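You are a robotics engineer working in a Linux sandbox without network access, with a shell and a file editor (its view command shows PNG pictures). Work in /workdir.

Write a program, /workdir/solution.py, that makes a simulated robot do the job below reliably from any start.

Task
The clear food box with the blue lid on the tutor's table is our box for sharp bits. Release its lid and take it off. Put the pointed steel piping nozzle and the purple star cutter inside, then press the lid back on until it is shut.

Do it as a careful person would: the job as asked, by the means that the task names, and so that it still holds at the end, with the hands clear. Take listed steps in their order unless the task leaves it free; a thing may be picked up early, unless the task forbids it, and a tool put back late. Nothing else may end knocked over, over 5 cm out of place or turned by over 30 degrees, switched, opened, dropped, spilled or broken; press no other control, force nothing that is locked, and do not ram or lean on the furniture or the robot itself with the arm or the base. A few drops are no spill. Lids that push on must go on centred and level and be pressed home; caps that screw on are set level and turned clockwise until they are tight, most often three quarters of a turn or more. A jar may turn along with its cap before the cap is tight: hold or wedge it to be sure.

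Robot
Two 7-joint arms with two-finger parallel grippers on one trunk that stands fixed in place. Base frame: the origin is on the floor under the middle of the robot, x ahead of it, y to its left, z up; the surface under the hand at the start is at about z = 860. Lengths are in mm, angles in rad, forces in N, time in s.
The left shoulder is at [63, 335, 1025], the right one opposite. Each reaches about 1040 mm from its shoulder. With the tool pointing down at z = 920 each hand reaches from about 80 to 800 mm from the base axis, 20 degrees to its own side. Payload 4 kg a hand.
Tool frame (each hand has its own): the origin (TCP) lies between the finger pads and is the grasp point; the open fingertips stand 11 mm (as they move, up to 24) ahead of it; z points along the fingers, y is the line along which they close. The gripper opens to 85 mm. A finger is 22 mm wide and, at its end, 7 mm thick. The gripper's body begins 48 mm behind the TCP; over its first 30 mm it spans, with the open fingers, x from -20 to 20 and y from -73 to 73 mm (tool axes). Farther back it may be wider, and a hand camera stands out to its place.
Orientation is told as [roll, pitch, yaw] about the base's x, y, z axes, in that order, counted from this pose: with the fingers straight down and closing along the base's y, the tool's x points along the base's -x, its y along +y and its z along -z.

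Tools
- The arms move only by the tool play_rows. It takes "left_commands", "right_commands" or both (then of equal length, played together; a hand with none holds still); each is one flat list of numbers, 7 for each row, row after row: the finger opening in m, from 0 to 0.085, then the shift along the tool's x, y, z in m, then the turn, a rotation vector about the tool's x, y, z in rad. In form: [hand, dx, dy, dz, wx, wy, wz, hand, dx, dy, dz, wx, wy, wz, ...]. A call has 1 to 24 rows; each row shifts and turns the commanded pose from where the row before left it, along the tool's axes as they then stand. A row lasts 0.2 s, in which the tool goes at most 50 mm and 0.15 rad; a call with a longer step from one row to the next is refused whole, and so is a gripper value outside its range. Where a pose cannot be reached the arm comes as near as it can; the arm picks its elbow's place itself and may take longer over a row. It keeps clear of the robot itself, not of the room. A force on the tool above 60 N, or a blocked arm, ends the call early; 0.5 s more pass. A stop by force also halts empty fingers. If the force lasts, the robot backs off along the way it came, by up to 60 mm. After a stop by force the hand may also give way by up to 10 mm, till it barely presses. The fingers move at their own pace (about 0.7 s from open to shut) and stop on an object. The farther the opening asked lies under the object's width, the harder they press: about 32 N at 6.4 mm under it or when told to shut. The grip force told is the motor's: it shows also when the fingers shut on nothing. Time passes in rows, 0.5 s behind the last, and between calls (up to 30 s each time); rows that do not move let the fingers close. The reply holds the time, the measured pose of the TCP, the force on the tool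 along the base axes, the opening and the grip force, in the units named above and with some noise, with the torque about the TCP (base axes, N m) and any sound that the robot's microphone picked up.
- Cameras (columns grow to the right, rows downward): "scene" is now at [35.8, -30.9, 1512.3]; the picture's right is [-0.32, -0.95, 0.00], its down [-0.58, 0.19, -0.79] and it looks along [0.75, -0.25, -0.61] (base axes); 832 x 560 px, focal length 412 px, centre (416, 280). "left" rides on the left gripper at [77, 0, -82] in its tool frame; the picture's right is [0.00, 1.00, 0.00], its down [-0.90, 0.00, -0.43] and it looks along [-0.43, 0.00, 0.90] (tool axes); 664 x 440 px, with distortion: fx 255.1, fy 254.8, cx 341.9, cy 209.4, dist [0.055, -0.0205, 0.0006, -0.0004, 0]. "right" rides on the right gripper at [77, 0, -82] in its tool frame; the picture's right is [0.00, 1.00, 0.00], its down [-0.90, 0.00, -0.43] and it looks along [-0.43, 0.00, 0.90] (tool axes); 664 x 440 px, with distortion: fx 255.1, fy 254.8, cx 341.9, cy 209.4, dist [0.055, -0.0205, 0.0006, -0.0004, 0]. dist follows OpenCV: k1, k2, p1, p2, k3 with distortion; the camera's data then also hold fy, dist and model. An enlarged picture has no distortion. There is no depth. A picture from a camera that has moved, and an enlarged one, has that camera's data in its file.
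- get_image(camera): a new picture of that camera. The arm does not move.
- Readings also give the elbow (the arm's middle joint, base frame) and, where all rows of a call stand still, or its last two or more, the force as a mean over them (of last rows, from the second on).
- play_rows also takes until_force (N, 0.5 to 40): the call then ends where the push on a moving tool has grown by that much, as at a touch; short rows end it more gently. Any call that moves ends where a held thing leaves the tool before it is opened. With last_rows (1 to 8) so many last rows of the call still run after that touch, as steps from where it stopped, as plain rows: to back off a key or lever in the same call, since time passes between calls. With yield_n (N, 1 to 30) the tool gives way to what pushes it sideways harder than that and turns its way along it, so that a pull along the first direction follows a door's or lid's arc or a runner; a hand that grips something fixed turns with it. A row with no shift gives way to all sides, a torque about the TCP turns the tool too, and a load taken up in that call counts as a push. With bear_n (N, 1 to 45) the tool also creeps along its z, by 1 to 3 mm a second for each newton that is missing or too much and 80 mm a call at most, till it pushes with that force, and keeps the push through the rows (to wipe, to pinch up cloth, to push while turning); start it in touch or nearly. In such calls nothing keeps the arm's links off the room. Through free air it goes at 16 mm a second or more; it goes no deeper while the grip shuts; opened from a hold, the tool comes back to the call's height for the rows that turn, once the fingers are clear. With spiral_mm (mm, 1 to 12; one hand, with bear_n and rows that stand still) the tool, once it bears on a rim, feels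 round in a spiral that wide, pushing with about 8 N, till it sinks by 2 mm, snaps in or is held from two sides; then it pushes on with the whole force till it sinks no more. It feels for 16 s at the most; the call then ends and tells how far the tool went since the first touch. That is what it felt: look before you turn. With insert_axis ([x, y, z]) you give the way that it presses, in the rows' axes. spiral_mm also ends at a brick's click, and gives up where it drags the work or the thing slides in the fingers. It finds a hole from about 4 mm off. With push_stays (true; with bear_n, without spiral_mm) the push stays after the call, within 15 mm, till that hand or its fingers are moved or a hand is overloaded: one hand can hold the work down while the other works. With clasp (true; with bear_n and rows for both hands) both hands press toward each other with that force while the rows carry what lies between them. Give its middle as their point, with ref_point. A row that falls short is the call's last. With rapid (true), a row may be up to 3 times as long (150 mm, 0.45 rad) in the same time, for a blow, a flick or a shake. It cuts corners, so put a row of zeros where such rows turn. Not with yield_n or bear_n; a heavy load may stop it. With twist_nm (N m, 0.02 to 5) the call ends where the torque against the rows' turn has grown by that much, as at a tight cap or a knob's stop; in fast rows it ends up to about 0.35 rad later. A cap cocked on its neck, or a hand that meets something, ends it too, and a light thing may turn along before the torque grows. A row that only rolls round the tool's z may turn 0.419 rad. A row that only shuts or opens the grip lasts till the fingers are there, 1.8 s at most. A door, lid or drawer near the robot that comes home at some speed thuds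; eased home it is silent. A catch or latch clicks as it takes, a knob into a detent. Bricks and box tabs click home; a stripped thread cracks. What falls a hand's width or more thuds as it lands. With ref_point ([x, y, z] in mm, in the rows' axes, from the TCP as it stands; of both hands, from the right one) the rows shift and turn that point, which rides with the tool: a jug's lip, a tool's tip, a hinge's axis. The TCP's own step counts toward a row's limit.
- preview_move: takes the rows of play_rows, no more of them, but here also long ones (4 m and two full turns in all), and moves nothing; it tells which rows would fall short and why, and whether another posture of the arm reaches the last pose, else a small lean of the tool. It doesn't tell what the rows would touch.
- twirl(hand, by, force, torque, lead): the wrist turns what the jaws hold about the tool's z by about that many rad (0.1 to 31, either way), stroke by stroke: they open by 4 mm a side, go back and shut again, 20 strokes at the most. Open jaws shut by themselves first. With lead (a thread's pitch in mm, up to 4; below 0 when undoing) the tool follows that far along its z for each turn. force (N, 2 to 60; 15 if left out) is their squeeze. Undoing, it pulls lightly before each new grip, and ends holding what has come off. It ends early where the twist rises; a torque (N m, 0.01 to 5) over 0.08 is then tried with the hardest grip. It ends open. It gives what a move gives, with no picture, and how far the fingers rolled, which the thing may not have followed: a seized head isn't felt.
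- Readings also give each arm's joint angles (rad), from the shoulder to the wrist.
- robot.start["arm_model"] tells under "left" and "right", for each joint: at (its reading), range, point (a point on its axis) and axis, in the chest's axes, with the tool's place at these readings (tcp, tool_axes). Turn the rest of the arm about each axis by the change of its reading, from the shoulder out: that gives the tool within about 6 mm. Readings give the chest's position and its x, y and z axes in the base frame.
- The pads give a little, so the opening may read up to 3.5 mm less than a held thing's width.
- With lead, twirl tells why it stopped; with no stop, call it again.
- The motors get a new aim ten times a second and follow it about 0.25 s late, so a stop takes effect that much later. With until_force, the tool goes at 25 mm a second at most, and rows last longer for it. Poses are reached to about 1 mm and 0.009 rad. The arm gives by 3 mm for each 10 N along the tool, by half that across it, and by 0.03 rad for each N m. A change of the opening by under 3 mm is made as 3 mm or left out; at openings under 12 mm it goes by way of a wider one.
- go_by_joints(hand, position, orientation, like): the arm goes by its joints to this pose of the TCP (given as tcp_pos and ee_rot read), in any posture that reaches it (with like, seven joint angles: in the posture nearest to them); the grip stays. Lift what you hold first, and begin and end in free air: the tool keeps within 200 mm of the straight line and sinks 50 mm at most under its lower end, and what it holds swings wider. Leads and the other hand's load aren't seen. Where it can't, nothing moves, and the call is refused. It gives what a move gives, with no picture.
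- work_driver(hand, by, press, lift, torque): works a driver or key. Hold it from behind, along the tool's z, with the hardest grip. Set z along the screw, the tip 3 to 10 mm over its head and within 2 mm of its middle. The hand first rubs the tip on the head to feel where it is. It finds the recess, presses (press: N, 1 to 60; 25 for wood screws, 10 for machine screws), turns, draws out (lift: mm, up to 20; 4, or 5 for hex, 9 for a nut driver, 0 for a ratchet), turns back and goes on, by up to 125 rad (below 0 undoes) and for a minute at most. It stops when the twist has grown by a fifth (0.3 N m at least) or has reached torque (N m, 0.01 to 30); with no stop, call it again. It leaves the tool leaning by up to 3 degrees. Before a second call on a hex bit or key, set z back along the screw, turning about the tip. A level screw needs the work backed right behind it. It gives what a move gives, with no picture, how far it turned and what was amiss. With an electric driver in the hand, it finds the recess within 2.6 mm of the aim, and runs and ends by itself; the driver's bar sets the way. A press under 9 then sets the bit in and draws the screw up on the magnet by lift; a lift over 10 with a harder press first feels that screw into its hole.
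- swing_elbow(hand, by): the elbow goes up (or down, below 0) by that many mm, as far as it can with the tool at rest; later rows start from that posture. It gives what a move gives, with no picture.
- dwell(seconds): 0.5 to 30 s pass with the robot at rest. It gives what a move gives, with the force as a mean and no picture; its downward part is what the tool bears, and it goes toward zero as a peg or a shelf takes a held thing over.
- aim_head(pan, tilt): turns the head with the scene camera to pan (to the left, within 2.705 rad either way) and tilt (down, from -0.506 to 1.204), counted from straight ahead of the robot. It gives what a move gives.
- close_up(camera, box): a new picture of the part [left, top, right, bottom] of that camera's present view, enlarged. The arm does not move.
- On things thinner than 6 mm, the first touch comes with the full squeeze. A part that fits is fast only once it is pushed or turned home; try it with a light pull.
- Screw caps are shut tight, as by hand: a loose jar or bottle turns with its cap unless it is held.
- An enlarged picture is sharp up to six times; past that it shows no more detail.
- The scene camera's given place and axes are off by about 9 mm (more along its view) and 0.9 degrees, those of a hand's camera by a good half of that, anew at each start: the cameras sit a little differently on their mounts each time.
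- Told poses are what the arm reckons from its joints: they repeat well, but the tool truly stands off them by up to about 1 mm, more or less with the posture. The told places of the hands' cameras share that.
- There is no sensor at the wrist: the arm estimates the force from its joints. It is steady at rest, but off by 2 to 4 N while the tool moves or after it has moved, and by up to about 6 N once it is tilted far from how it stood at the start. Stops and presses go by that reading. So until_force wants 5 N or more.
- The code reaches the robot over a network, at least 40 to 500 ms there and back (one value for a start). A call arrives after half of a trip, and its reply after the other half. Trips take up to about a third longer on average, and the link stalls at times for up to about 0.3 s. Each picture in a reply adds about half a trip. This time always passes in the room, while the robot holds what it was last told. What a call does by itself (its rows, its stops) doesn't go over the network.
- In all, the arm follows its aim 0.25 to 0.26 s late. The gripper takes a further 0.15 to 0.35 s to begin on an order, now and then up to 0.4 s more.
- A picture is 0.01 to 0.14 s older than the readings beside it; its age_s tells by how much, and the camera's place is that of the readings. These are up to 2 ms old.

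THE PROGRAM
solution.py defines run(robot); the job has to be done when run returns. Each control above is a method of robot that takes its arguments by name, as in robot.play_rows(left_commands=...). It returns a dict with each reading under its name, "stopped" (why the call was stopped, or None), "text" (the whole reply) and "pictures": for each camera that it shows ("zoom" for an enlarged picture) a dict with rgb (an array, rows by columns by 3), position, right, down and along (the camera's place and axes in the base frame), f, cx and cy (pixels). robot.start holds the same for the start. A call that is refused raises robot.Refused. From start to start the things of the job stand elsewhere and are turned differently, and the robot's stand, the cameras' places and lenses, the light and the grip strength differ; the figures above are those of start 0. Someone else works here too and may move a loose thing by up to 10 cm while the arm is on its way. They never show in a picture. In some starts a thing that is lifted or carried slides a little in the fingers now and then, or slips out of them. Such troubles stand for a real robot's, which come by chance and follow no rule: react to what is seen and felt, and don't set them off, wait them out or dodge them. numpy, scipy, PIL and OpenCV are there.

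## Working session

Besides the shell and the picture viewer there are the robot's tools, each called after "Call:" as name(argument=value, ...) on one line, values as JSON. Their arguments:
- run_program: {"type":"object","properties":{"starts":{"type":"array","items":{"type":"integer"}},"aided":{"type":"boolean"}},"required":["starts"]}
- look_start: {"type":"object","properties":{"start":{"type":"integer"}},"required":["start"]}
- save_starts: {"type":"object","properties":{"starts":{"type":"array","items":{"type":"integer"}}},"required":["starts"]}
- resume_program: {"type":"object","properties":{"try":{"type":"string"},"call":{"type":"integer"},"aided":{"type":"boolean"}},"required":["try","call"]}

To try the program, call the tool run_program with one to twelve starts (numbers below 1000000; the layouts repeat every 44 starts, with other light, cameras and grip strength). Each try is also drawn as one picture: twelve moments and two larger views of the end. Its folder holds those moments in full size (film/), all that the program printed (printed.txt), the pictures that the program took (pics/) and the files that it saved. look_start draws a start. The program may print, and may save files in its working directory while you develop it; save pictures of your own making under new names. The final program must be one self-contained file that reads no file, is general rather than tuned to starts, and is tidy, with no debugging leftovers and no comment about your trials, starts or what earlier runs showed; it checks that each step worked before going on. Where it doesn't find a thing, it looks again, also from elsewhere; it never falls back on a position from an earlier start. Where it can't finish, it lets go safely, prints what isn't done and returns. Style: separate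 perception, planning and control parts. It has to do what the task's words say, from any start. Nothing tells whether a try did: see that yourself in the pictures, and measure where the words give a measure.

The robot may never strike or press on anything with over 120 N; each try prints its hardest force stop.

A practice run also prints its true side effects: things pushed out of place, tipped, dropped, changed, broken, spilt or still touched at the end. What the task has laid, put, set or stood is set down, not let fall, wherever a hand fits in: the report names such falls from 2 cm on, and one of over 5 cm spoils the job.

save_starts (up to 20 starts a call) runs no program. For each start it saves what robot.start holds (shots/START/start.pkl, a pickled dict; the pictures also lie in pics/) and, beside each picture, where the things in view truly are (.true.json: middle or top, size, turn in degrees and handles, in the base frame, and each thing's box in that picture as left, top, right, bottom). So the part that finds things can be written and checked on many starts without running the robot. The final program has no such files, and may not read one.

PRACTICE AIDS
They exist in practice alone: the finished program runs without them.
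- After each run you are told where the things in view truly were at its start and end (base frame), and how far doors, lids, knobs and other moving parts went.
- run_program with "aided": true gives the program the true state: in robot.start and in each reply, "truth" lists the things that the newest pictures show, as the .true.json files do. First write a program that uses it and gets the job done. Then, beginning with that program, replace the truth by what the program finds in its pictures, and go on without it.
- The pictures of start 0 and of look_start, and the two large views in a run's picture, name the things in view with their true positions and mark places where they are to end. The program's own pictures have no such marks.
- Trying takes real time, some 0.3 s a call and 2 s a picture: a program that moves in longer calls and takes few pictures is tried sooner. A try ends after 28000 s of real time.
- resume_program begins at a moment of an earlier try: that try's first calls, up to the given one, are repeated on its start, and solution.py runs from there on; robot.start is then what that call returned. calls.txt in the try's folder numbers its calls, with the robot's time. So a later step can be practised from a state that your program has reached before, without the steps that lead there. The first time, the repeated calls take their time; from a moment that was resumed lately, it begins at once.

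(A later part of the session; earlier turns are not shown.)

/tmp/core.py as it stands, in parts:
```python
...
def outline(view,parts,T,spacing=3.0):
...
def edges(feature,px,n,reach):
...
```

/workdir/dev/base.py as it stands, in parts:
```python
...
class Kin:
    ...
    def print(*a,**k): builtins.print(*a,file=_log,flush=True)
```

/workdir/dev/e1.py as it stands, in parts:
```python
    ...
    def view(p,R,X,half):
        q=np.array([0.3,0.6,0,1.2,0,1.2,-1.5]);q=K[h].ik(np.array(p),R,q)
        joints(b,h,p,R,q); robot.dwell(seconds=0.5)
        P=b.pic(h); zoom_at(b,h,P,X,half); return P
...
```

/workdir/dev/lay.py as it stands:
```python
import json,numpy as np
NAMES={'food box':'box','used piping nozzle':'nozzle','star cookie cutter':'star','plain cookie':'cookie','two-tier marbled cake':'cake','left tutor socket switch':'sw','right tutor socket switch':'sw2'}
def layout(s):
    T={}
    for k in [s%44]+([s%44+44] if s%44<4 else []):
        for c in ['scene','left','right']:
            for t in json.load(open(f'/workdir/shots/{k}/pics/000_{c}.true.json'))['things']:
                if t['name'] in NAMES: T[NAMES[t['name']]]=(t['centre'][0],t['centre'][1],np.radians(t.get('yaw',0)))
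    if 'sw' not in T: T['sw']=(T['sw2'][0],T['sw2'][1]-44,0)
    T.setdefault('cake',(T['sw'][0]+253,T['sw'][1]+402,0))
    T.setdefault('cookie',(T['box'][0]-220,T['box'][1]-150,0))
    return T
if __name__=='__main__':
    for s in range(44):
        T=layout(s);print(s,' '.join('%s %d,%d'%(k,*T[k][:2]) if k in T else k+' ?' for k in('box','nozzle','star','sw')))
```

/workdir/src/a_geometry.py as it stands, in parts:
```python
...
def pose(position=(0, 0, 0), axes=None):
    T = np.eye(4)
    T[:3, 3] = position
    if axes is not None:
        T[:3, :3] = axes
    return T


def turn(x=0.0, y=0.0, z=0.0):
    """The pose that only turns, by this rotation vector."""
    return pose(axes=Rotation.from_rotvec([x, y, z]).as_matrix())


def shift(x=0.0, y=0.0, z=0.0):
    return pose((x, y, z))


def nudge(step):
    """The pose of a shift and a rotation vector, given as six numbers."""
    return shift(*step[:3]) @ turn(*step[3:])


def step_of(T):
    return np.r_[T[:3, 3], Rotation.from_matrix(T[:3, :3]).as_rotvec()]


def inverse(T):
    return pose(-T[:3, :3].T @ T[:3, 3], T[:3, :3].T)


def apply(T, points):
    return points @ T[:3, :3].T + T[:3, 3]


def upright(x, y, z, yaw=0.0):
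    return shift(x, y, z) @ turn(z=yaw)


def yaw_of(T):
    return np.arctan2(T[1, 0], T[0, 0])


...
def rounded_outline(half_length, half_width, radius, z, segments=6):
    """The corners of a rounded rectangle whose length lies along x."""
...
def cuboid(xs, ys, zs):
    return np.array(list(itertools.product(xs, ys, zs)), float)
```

View /tmp/m2.png

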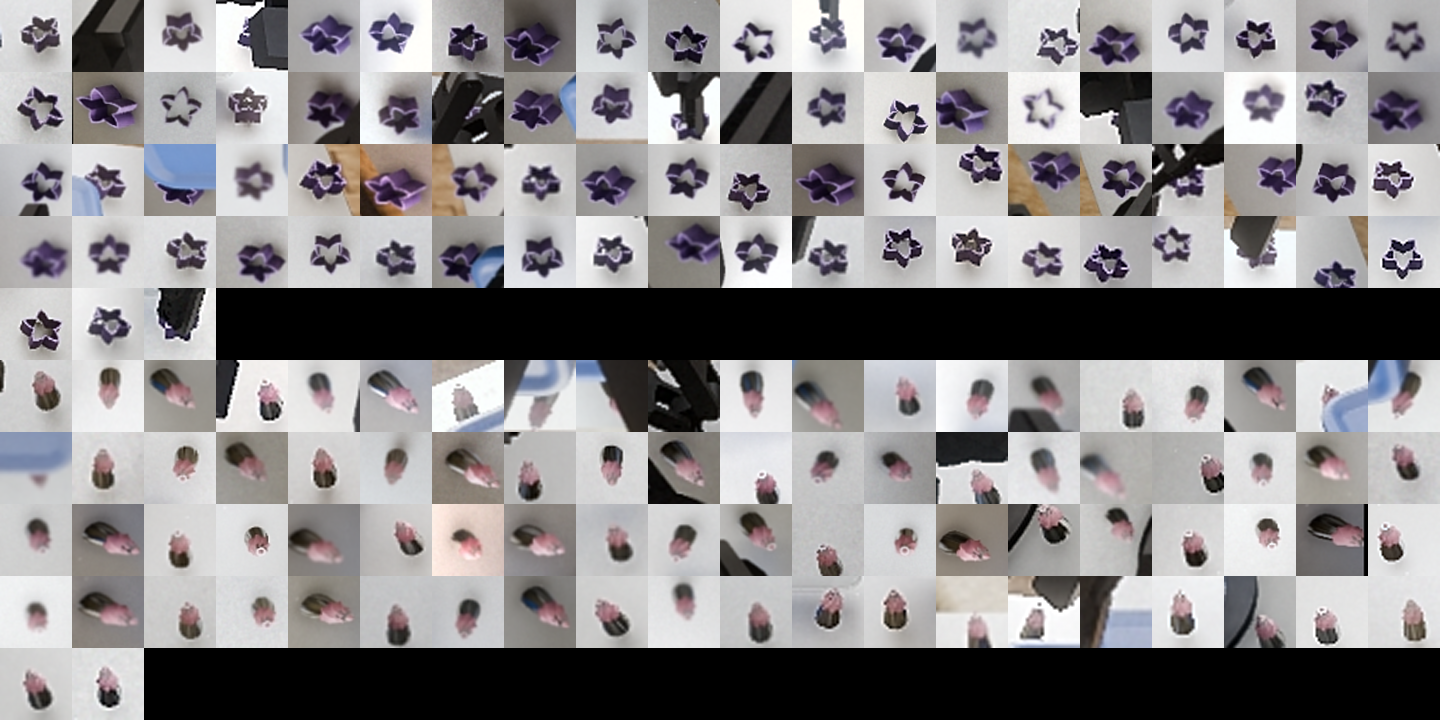

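```bash
cd /workdir; cat >> src/a_geometry.py <<'E'


def star_petals():
    spokes = np.arange(-3, 4)
    radius = STAR_RADIUS * (1 - np.abs(spokes) / 6)
    angle = spokes * np.pi / 15
    flat = np.vstack([[0, 0], np.column_stack([radius * np.cos(angle), radius * np.sin(angle)])])
    petal = np.array([[x, y, z] for x, y in flat for z in (0, STAR_HEIGHT)])
    return [apply(turn(z=k * STAR_PITCH), petal) for k in range(5)]


# The things. Each has its origin under its middle; the lid's lies at its skirt's lower edge.
# A shape is a list of convex parts, each given by its corners.
TABLE_HALF = np.array([298.0, 560.0])
RIM_Z, BOX_FLOOR_Z = 61.0, 4.0
LID_SHUT_Z, LID_RESTING_Z, LID_PARKED_Z = 51.0, 53.0, 10.0
LID_HALF_WIDTH, LID_DISH_Z = 49.0, 13.0
STAR_RADIUS, STAR_HEIGHT, STAR_PITCH = 27.2, 20.0, 2 * np.pi / 5
ICING_Z = 31.0

LID_SHAPE = [np.vstack([rounded_outline(84.8, 48.75, 29.4, z) for z in (0, 15.4)])] + [
    cuboid([side * 83.3, side * 86.3], [-25, 25], [-LID_PARKED_Z, 10]) for side in (1, -1)]
STAR_SHAPE = star_petals()
CAKE_SHAPE = [np.vstack([rounded_outline(r, r, r, z) for z in (0, top)])
              for r, top in [(122, 18), (100, 185), (68, 262)]]


@dataclass
class Scene:
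    """What is known of the table: the poses of the things, None while one is not found."""
    table: np.ndarray = None
    box: np.ndarray = None
    lid: np.ndarray = None
    nozzle: np.ndarray = None
    star: np.ndarray = None
    cookie: np.ndarray = None
    cake: np.ndarray = None
    nozzle_lies: bool = False
E
cat > src/b_perception.py <<'E'


# =====================================================================================
# Perception
# =====================================================================================

class View:
    """A picture without distortion or colour cast, and the pose of its camera."""

    def __init__(self, picture, mount, table):
        self.f = float(picture['f'])
        self.centre = np.array([picture['cx'], picture['cy']]) - 0.5
        self.rgb = np.asarray(picture['rgb'], np.float32)
        if picture.get('dist') is not None:
            ideal = np.array([[self.f, 0, self.centre[0]], [0, self.f, self.centre[1]], [0, 0, 1]])
            lens = ideal.copy()
            lens[1, 1] = picture.get('fy', self.f)
            self.rgb = cv2.undistort(self.rgb, lens, np.array(picture['dist'], float), None, ideal)
        self.size = np.array(self.rgb.shape[1::-1])
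        axes = np.column_stack([picture['right'], picture['down'], picture['along']])
        self.told = pose(picture['position'], Rotation.from_matrix(axes).as_matrix())
        self.pose = self.told @ mount
        self.rgb /= self.colour_cast(table)
        logs = np.log(cv2.GaussianBlur(self.rgb, (0, 0), 0.7) + 15)
        self.red = logs[..., 0] - logs[..., 1]
        self.blue = logs[..., 2] - logs[..., 1]

    def colour_cast(self, table):
        """The tint of the grey table top."""
        grid = cuboid(np.linspace(-0.7, 0.9, 70) * TABLE_HALF[0],
                      np.linspace(-0.8, 0.8, 120) * TABLE_HALF[1], [0])
        colours = self.sample(self.rgb, apply(table, grid)[None])[0] + 1
        tints = colours / colours[:, 1:2]
        grey = (colours[:, 1] > 70) & (colours.max(1) < 250) & (np.abs(np.log(tints)).max(1) < 0.17)
        return np.median(tints[grey], 0) if grey.sum() > 20 else np.ones(3, np.float32)

    def pixels(self, in_camera):
        return self.centre + self.f * in_camera[..., :2] / np.maximum(in_camera[..., 2:], 1.0)

    def project(self, points):
        return self.pixels(apply(inverse(self.pose), points))

    def shows(self, points):
        pixels = self.project(points)
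        return ((pixels >= 0) & (pixels < self.size - 1)).all(-1)

    def ray(self, pixel):
        direction = self.pose[:3, :3] @ np.r_[(pixel - self.centre) / self.f, 1]
        return self.pose[:3, 3], direction / np.linalg.norm(direction)

    def sample(self, image, points):
        pixels = self.project(points).astype(np.float32)
        return cv2.remap(image, pixels[..., 0], pixels[..., 1], cv2.INTER_LINEAR)

    def mask(self, shape, T):
        """Where a shape at this pose lies in the picture."""
        mask = np.zeros(self.rgb.shape[:2], np.float32)
        for part in shape:
            part = apply(inverse(self.pose) @ T, part)
            if (part[:, 2] > 20).any():
                pixels = np.clip(self.pixels(part[part[:, 2] > 20]), -1e4, 1e4)
                cv2.fillConvexPoly(mask, cv2.convexHull(pixels.round().astype(np.int32)), 1.0)
        return mask


def ramp(values, low, high):
    return np.clip((values - low) / (high - low), 0, 1).astype(np.float32)


def lid_colour(view):
    return ramp(view.blue - view.red, 0.14, 0.3) * ramp(view.red, -0.03, -0.08)


def star_colour(view):
    return (ramp(view.blue, 0.05, 0.18) * ramp(view.red, -0.02, 0.04)
            * ramp(view.blue - view.red, -0.03, 0.04))


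def icing_colour(view):
    return (ramp(view.red, 0.07, 0.18) * ramp(view.blue, -0.04, 0.02)
            * ramp(view.red - view.blue, 0.0, 0.06) * ramp(view.rgb[..., 0], 40, 70))


def tan_colour(view):
    return ramp(view.red - view.blue, 0.12, 0.3) * ramp(view.blue, -0.02, -0.08)


def dark_colour(view):
    return ramp(view.rgb.max(-1), 120, 70)


def rounded_distance(points, half_length, half_width, radius):
    """Signed distance in the plane from a rounded rectangle."""
    x = np.abs(points[..., 0]) - (half_length - radius)
    y = np.abs(points[..., 1]) - (half_width - radius)
    return np.hypot(np.maximum(x, 0), np.maximum(y, 0)) + np.minimum(np.maximum(x, y), 0) - radius


def plane_grid(half, step):
    xs, ys = (np.arange(-int(h / step), int(h / step) + 1) * step for h in half)
    return np.stack([*np.meshgrid(xs, ys, indexing='ij'), np.zeros((len(xs), len(ys)))], -1)


def find_patch(view, colour, table, z, outline, inner, outer, step, yaws=(0.0,)):
    """The place on the table, at height z, where a colour best fills an outline and ends there.

    inner and outer are bands of distance from the outline. Returns the pose and a score up to 1.
    """
    grid = plane_grid(TABLE_HALF + 20, step)
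    chart = view.sample(colour, apply(table @ shift(z=z), grid))
    best = None, -1.0
    for yaw in yaws:
        cells = plane_grid([np.hypot(*outline[:2]) + outer[1]] * 2, step)
        distance = rounded_distance(apply(turn(z=-yaw), cells), *outline)
        inside, outside = ((distance >= low) & (distance <= high) for low, high in (inner, outer))
        kernel = (inside / inside.sum() - outside / outside.sum()).astype(np.float32)
        scores = cv2.filter2D(chart, -1, kernel, borderType=cv2.BORDER_CONSTANT)
        if scores.max() > best[1]:
            top = grid[scores >= scores.max() - 1e-3]
            place = top[len(top) // 2]
            best = table @ upright(*place, yaw), float(scores.max())
    return best


def find_table(view, guess):
    """The table top, from where it ends against the wooden floor."""
    step = 5.0
    grid = plane_grid(TABLE_HALF + 350, step)
    cells = plane_grid(TABLE_HALF + 60, step)
    distance = rounded_distance(cells, *TABLE_HALF, 0)
    free_edges = cells[..., 0] > 100 - TABLE_HALF[0]
    kernel = (np.sign(distance) * (np.abs(distance) < 50) * free_edges).astype(np.float32)
    floor = tan_colour(view)
    found = []
    for yaw in np.radians(np.arange(-20, 20.1, 0.5)):
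        frame = guess @ turn(z=yaw)
        scores = cv2.filter2D(view.sample(floor, apply(frame, grid)), -1, kernel,
                              borderType=cv2.BORDER_CONSTANT) / (kernel > 0).sum()
        found.append((scores.max(), frame @ shift(*grid.reshape(-1, 3)[scores.argmax()])))
    score, table = max(found, key=lambda entry: entry[0])
    return table if score > 0.25 else None


def find_cake(view, table):
    board, score = find_patch(view, dark_colour(view), table, 12, (122, 122, 122),
                              (-18, -3), (6, 22), 3.0)
    return board if score > 0.15 else None


def find_cookie(view, table):
    cookie, score = find_patch(view, tan_colour(view), table, 6, (35, 35, 35), (-35, -4), (6, 16), 2.0)
    return cookie if score > 0.5 else None


def off_cake(view, scene):
    if scene.cake is None:
        return np.float32(1)
    return 1 - view.mask(CAKE_SHAPE[1:], scene.cake)


def outline_samples(view, shape, T, spacing):
    """Points of a shape that lie on its outline in the picture, and the outline's normals there."""
    to_camera = inverse(view.pose) @ T
    hulls = []
    for part in shape:
        pixels = view.pixels(apply(to_camera, part))
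        order = cv2.convexHull(pixels.astype(np.float32), returnPoints=False)[:, 0]
        sides = np.roll(pixels[order], -1, 0) - pixels[order]
        normals = sides[:, ::-1] * [1, -1] / (np.linalg.norm(sides, axis=1, keepdims=True) + 1e-9)
        hulls.append((part[order], normals, (pixels[order] * normals).sum(1)))
    all_points, all_normals = [], []
    for corners, normals, _ in hulls:
        sides = np.roll(corners, -1, 0) - corners
        ends = np.r_[0, np.cumsum(np.linalg.norm(sides, axis=1))]
        along = np.arange(spacing / 2, ends[-1], spacing)
        side = np.searchsorted(ends, along) - 1
        points = corners[side] + sides[side] * ((along - ends[side]) / np.diff(ends)[side])[:, None]
        just_outside = view.pixels(apply(to_camera, points)) + 0.3 * normals[side]
        free = np.all([(just_outside @ n.T - d).max(1) > 0 for _, n, d in hulls], 0)
        all_points.append(points[free])
        all_normals.append(normals[side][free])
    return np.vstack(all_points), np.vstack(all_normals)


def profiles(image, pixels, normals, offsets):
    """The image along each normal; not a number outside the picture."""
    grid = (pixels[:, None] + offsets[:, None] * normals[:, None]).astype(np.float32)
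    return cv2.remap(image, grid[..., 0], grid[..., 1], cv2.INTER_LINEAR, borderValue=np.nan)


def steepest_fall(image, pixels, normals, reach):
    """How far out along each normal the image falls most steeply, and how steeply."""
    offsets = np.arange(-reach - 1, reach + 1.01, 0.5)
    values = profiles(image, pixels, normals, offsets)
    fall = np.nan_to_num(values[:, :-2] - values[:, 2:])
    peak = fall[:, 1:-1].argmax(1) + 1
    before, top, after = (fall[np.arange(len(peak)), peak + k] for k in (-1, 0, 1))
    fine = np.clip((after - before) / np.maximum(2 * top - before - after, 1e-6), -2, 2)
    return offsets[peak + 1] + 0.25 * fine, top


@dataclass
class Sighting:
    """A shape fitted to a picture: its pose, and the outline points that support it."""
    view: View
    pose: np.ndarray
    points: np.ndarray
    normals: np.ndarray
    pixels: np.ndarray
    support: float


ON_A_LEVEL = np.array([100, 100, 1e-3, 1e-5, 1e-5, 1.0])
ANYHOW = np.array([100, 100, 20, 0.15, 0.15, 1.0])


def fit_outline(view, image, shape, guess, freedom, reach, spacing=2.0):
    """Move a shape from a guess, as far as freedom lets it, until its outline lies on the edges."""
    T = guess
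    scale = view.f / np.linalg.norm(view.pose[:3, 3] - guess[:3, 3])
    for span in np.maximum(np.array([1, 1, 0.6, 0.35, 0.2, 0, 0]) * reach * scale, 2.0):
        points, normals = outline_samples(view, shape, T, spacing)
        to_camera = inverse(view.pose) @ T
        local = apply(to_camera, points)
        pixels, depth = view.pixels(local), np.maximum(local[:, 2:], 1.0)
        offsets, fall = steepest_fall(image, pixels, normals, span)
        edge = fall > max(3.0, 0.3 * np.percentile(fall, 85))
        slope = np.column_stack([normals, -(normals * local[:, :2] / depth).sum(1)])
        slope = slope * view.f / depth @ to_camera[:3, :3]
        jacobian = np.hstack([slope, np.cross(points, slope)])
        strayed, step = step_of(inverse(guess) @ T), np.zeros(6)
        for width in (span, span / 2, span / 3, span / 4):
            weights = edge / (1 + ((offsets - jacobian @ step) / width) ** 2) ** 2
            step = np.linalg.solve(jacobian.T @ (jacobian * weights[:, None]) + np.diag(freedom ** -2),
                                   jacobian.T @ (weights * offsets) - strayed / freedom ** 2)
        T = T @ nudge(step)
    good = edge & (np.abs(offsets - jacobian @ step) < 1.0)
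    found = pixels + offsets[:, None] * normals
    return Sighting(view, T, points[good], normals[good], found[good], good.mean())


def fit_lid(view, guess, freedom, reach=10.0):
    blueness = np.maximum(view.rgb[..., 2] - view.rgb[..., 0], -3)
    return fit_outline(view, cv2.GaussianBlur(blueness, (0, 0), 0.7), LID_SHAPE, guess, freedom, reach)


def find_lid(view, scene, z, freedom=ON_A_LEVEL):
    """A sighting of the lid, whose skirt is taken to be about z over the table."""
    rough, score = find_patch(view, lid_colour(view) * off_cake(view, scene), scene.table, z + 10,
                              (85, 49, 29), (-49, -3), (6, 26), 4.0, np.radians(np.arange(0, 180, 6)))
    if score < 0.4:
        return None
    sighting = fit_lid(view, rough @ shift(z=z), freedom)
    return sighting if sighting.support > 0.45 else None


def spot_star(view, scene):
    """Roughly where the star is, and how sure that is."""
    return find_patch(view, star_colour(view) * off_cake(view, scene), scene.table, STAR_HEIGHT / 2,
                      (27, 27, 27), (-27, -2), (10, 22), 2.0)


def fit_star(view, rough):
    purple = 100 * np.clip(view.blue, 0, 0.35)
    fits = [fit_outline(view, purple, STAR_SHAPE, rough @ turn(z=k * STAR_PITCH / 4), ON_A_LEVEL, 6.0, 1.5)
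            for k in range(4)]
    return max(fits, key=lambda sighting: sighting.support)


def spot_icing(view, scene, z):
    """The ray to the middle of the pink icing on the nozzle, and how sure that is."""
    pink = icing_colour(view) * off_cake(view, scene)
    rough, score = find_patch(view, pink, scene.table, z, (9, 9, 9), (-9, 0), (12, 22), 2.0)
    around = view.mask([cuboid([-16, 16], [-16, 16], [z - 14, z + 14])], rough)
    moments = cv2.moments(pink * around)
    if moments['m00'] < 1:
        return None, 0.0
    return view.ray(np.array([moments['m10'], moments['m01']]) / moments['m00']), score


def at_height(ray, z):
    origin, direction = ray
    return origin + direction * (z - origin[2]) / direction[2]


def meeting_point(rays):
    """The point nearest to all rays, and how far it lies from the farthest."""
    across = [np.eye(3) - np.outer(direction, direction) for _, direction in rays]
    point = np.linalg.lstsq(sum(across), sum(a @ ray[0] for a, ray in zip(across, rays)), rcond=None)[0]
    return point, max(np.linalg.norm(a @ (point - ray[0])) for a, ray in zip(across, rays))


def solve_mount(sightings, lid, lid_spread, mount_spread):
    """How a camera truly sits on its mount, from its sightings of the shut lid.

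    Returns the mount's correction, the lid's pose and the misfit in pixels.
    """
    spread = np.r_[mount_spread, lid_spread, np.tile([0.3] * 3 + [0.002] * 3, len(sightings))]

    def unpack(values):
        values = values * spread
        return nudge(values[:6]), lid @ upright(*values[6:8], 0, values[8]), values[9:].reshape(-1, 6)

    def misfits(values, wobbly=True):
        mount, lid_pose, wobbles = unpack(values)
        errors = []
        for sighting, wobble in zip(sightings, wobbles):
            same_way = sighting.pose[:3, 0] @ lid[:3, 0] > 0
            camera = sighting.view.told @ mount @ nudge(wobble * wobbly)
            local = apply(inverse(camera) @ lid_pose @ turn(z=0 if same_way else np.pi), sighting.points)
            errors.append(((sighting.view.pixels(local) - sighting.pixels) * sighting.normals).sum(1))
        return np.concatenate(errors)

    best = least_squares(lambda values: np.r_[misfits(values), values], np.zeros(len(spread))).x
    return *unpack(best)[:2], np.sqrt(np.mean(misfits(best, wobbly=False) ** 2))
E
cat > dev/off.py <<'E'
import sys,json,glob,pickle,time
sys.path.insert(0,'/workdir/dev')
for _f in sorted(glob.glob('/workdir/src/[a-z]_*.py')): exec(compile(open(_f).read(),_f,'exec'))
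from lay import layout
np.set_printoptions(suppress=True,precision=2,linewidth=170)
def load(f):
    f=f[:-4] if f.endswith('.png') else f
    P=json.load(open(f+'.json'));P['rgb']=cv2.imread(f+'.png')[:,:,::-1].copy();return P
def true_scene(s):
    T=layout(s);u=lambda n,z=0: upright(T[n][0],T[n][1],860+z,T[n][2])
    return Scene(table=upright(T['sw'][0]-23+TABLE_HALF[0],T['sw'][1]+92,860),box=u('box'),lid=u('box',51),nozzle=u('nozzle'),star=u('star'),cookie=u('cookie'),cake=u('cake'))
def start_of(f): return int(f.split('_start')[1].split('/')[0].split('_')[0])
def save(name,im):
    cv2.imwrite(name,np.clip(im,0,255)[...,::-1].astype('u1') if im.ndim==3 else np.clip(im,0,255).astype('u1'))
E
cat > /tmp/t.py <<'E'
exec(open('/workdir/dev/off.py').read())
ims=[]
for f in sorted(glob.glob('/workdir/runs/018*/pics/006_scene.png')):
    s=start_of(f);S=true_scene(s);t0=time.time()
    v=View(load(f),np.eye(4),upright(570,0,860))
    tb=find_table(v,upright(570,0,860));sc=Scene(table=tb);sc.cake=find_cake(v,tb);ck=find_cookie(v,tb)
    L=find_lid(v,sc,51);st,ss=spot_star(v,sc);ray,ns=spot_icing(v,sc,31)
    e=lambda T,U: None if T is None else (T[:2,3]-U[:2,3]).round()
    print(s,'tb',e(tb,S.table),round(np.degrees(yaw_of(tb)),1),'cake',e(sc.cake,S.cake),'ck',e(ck,S.cookie),'lid',L and (e(L.pose,S.lid),round(float(L.support),2)),'star',e(st,S.star),round(ss,2),'noz',ray and (at_height(ray,891)-S.nozzle[:3,3])[:2].round(),round(ns,2),round(time.time()-t0,1))
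    if ck is not None: off=ck[:2,3]-S.cookie[:2,3]
    g=plane_grid(TABLE_HALF+80,3);im=v.sample(v.rgb,apply(tb,g));d=rounded_distance(g,*TABLE_HALF,0);im[abs(d)<1.6]=(255,0,0);ims.append(im[::-1,::-1])
save('/tmp/m2.png',np.vstack([np.hstack(ims[i:i+3]) for i in (0,3)]))
E
rm -f /tmp/m2.png; python /tmp/t.py
```

```text
44 tb [-26. -10.] -0.5 cake [-14.  -5.] ck [-11.  -1.] lid None star [-7.  1.] 0.61 noz [-10.  -2.] 0.93 1.1
45 tb [-42.  -5.] 0.0 cake [-20. -15.] ck [-185. -319.] lid None star [-10.   4.] 0.59 noz [-33.  -6.] 0.72 1.1
46 tb [-11. -10.] -0.5 cake [-13.  -2.] ck [-170. -341.] lid None star [2. 1.] 0.58 noz [-4.  1.] 0.94 1.1
47 tb [-19. -14.] -1.0 cake [ -7. -12.] ck [-184.  -82.] lid None star [-8. -4.] 0.33 noz [-8. -8.] 0.5 1.1
48 tb [-13.  12.] -2.5 cake [1. 8.] ck [-190.  -57.] lid None star [-13.  19.] 0.8 noz [-17.  15.] 0.35 1.1
49 tb [ 7. -6.] -2.0 cake [7. 6.] ck [-3.  9.] lid None star [17.  1.] 0.12 noz [9. 6.] 0.83 1.1
53 tb [-13. -20.] 0.5 cake [-18.   2.] ck [ 386. -277.] lid None star [-7.  6.] 0.58 noz [-14.   6.] 0.81 1.2
56 tb [-22.   9.] 2.0 cake [-13.  -2.] ck [-155. -104.] lid None star [16. 21.] 0.44 noz None 0.0 1.1
60 tb [-10.  -9.] -1.0 cake [-3. -1.] ck [-332. -257.] lid (array([6., 1.]), 0.63) star [-2.  9.] 0.33 noz [-2.  2.] 0.82 1.1
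63 tb [ 13. -25.] 0.0 cake [-1. -2.] ck [ 0. -3.] lid None star [13. -1.] 0.61 noz [10. -2.] 0.96 1.0
80 tb [-51.  -7.] -2.0 cake [-130.  148.] ck [-351. -252.] lid None star [-44.   6.] 0.77 noz [-25. -12.] 0.93 1.0
87 tb [ -6. -15.] -0.5 cake [-6.  8.] ck [-308. -266.] lid None star [1. 4.] 0.16 noz [0. 7.] 0.8 1.1
```

View /tmp/m2.png

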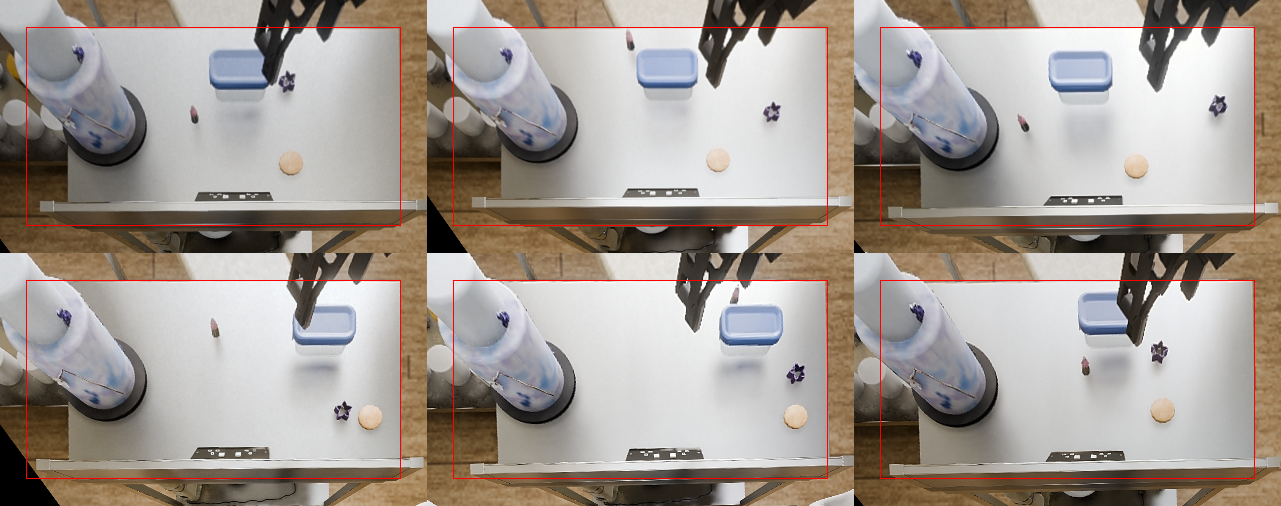

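```bash
cd /workdir; python - <<'E'
import re
p='src/b_perception.py';s=open(p).read()
s=s.replace("""    grid = plane_grid(TABLE_HALF + 20, step)
    chart = view.sample(colour, apply(table @ shift(z=z), grid))
""","""    grid = plane_grid(TABLE_HALF + 100, step)
    chart = view.sample(colour, apply(table @ shift(z=z), grid))
    on_table = rounded_distance(grid, *TABLE_HALF, 0) < 10
""").replace("scores = cv2.filter2D(chart, -1, kernel, borderType=cv2.BORDER_CONSTANT)\n        if","scores = on_table * cv2.filter2D(chart, -1, kernel, borderType=cv2.BORDER_CONSTANT)\n        if")
open(p,'w').write(s)
E
cat > /tmp/t2.py <<'E'
exec(open('/workdir/dev/off.py').read())
M=nudge([1.576,-4.611,-1.304,0.011,0.006,-0.004]);d='/workdir/runs/017_start6/pics/'
for n in('007_right','013_right','043_right'):
    v=View(load(d+n),M,upright(570,0,860));t=tan_colour(v)
    if n=='043_right':
        ys=np.arange(-500,-380,.5);r=v.sample(t,np.stack([ys*0+480,ys,ys*0+860],-1)[None])[0];print('right',ys[np.argmin(r>.5)])
    else:
        xs=np.arange(760,900,.5);r=v.sample(t,np.stack([xs,xs*0+(-150 if n=='007_right' else 150),xs*0+860],-1)[None])[0];print('far',xs[np.argmax(r>.5)])
for f in sorted(glob.glob('/workdir/runs/018*/pics/006_scene.png'))[:8]:
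    s=start_of(f);S=true_scene(s);v=View(load(f),np.eye(4),S.table)
    rough,score=find_patch(v,lid_colour(v)*off_cake(v,S),S.table,61,(85,49,29),(-49,-3),(6,26),4.0,np.radians(np.arange(0,180,6)))
    u=v.project(S.lid[:3,3]+[0,0,13]).astype(int)
    print(s,round(score,2),(rough-S.lid)[:2,3],round(np.degrees(yaw_of(rough))),fit_lid(v,rough@shift(z=51),ON_A_LEVEL).support,v.rgb[u[1],u[0]],v.red[u[1],u[0]],v.blue[u[1],u[0]])
E
python /tmp/t2.py
```

```text
far 825.0
far 838.0
right -450.0
44 0.42 [-11.   2.] 90 0.43157894736842106 [157.29 169.   193.27] -0.067418575 0.123394966
45 0.41 [-27.   0.] 90 0.43356643356643354 [176.38 189.   217.46] -0.06436968 0.12792206
46 0.28 [-3.  3.] 90 0.6494845360824743 [186.58 196.   219.31] -0.04865551 0.10220909
47 0.22 [-15.  -5.] 90 0.44280442804428044 [194.92 201.   216.13] -0.027844429 0.06795645
48 0.34 [-15.  14.] 90 0.4777777777777778 [184.52 194.   216.33] -0.04638195 0.10048437
49 0.23 [10. 29.] 12 0.1970260223048327 [177.86 186.   206.16] -0.04163122 0.09176779
53 0.29 [-14.  13.] 84 0.6433566433566433 [184.79 197.   223.25] -0.06056881 0.11350584
56 0.27 [-3. 21.] 96 0.45588235294117646 [170.82 182.   205.34] -0.056066513 0.110476494
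```

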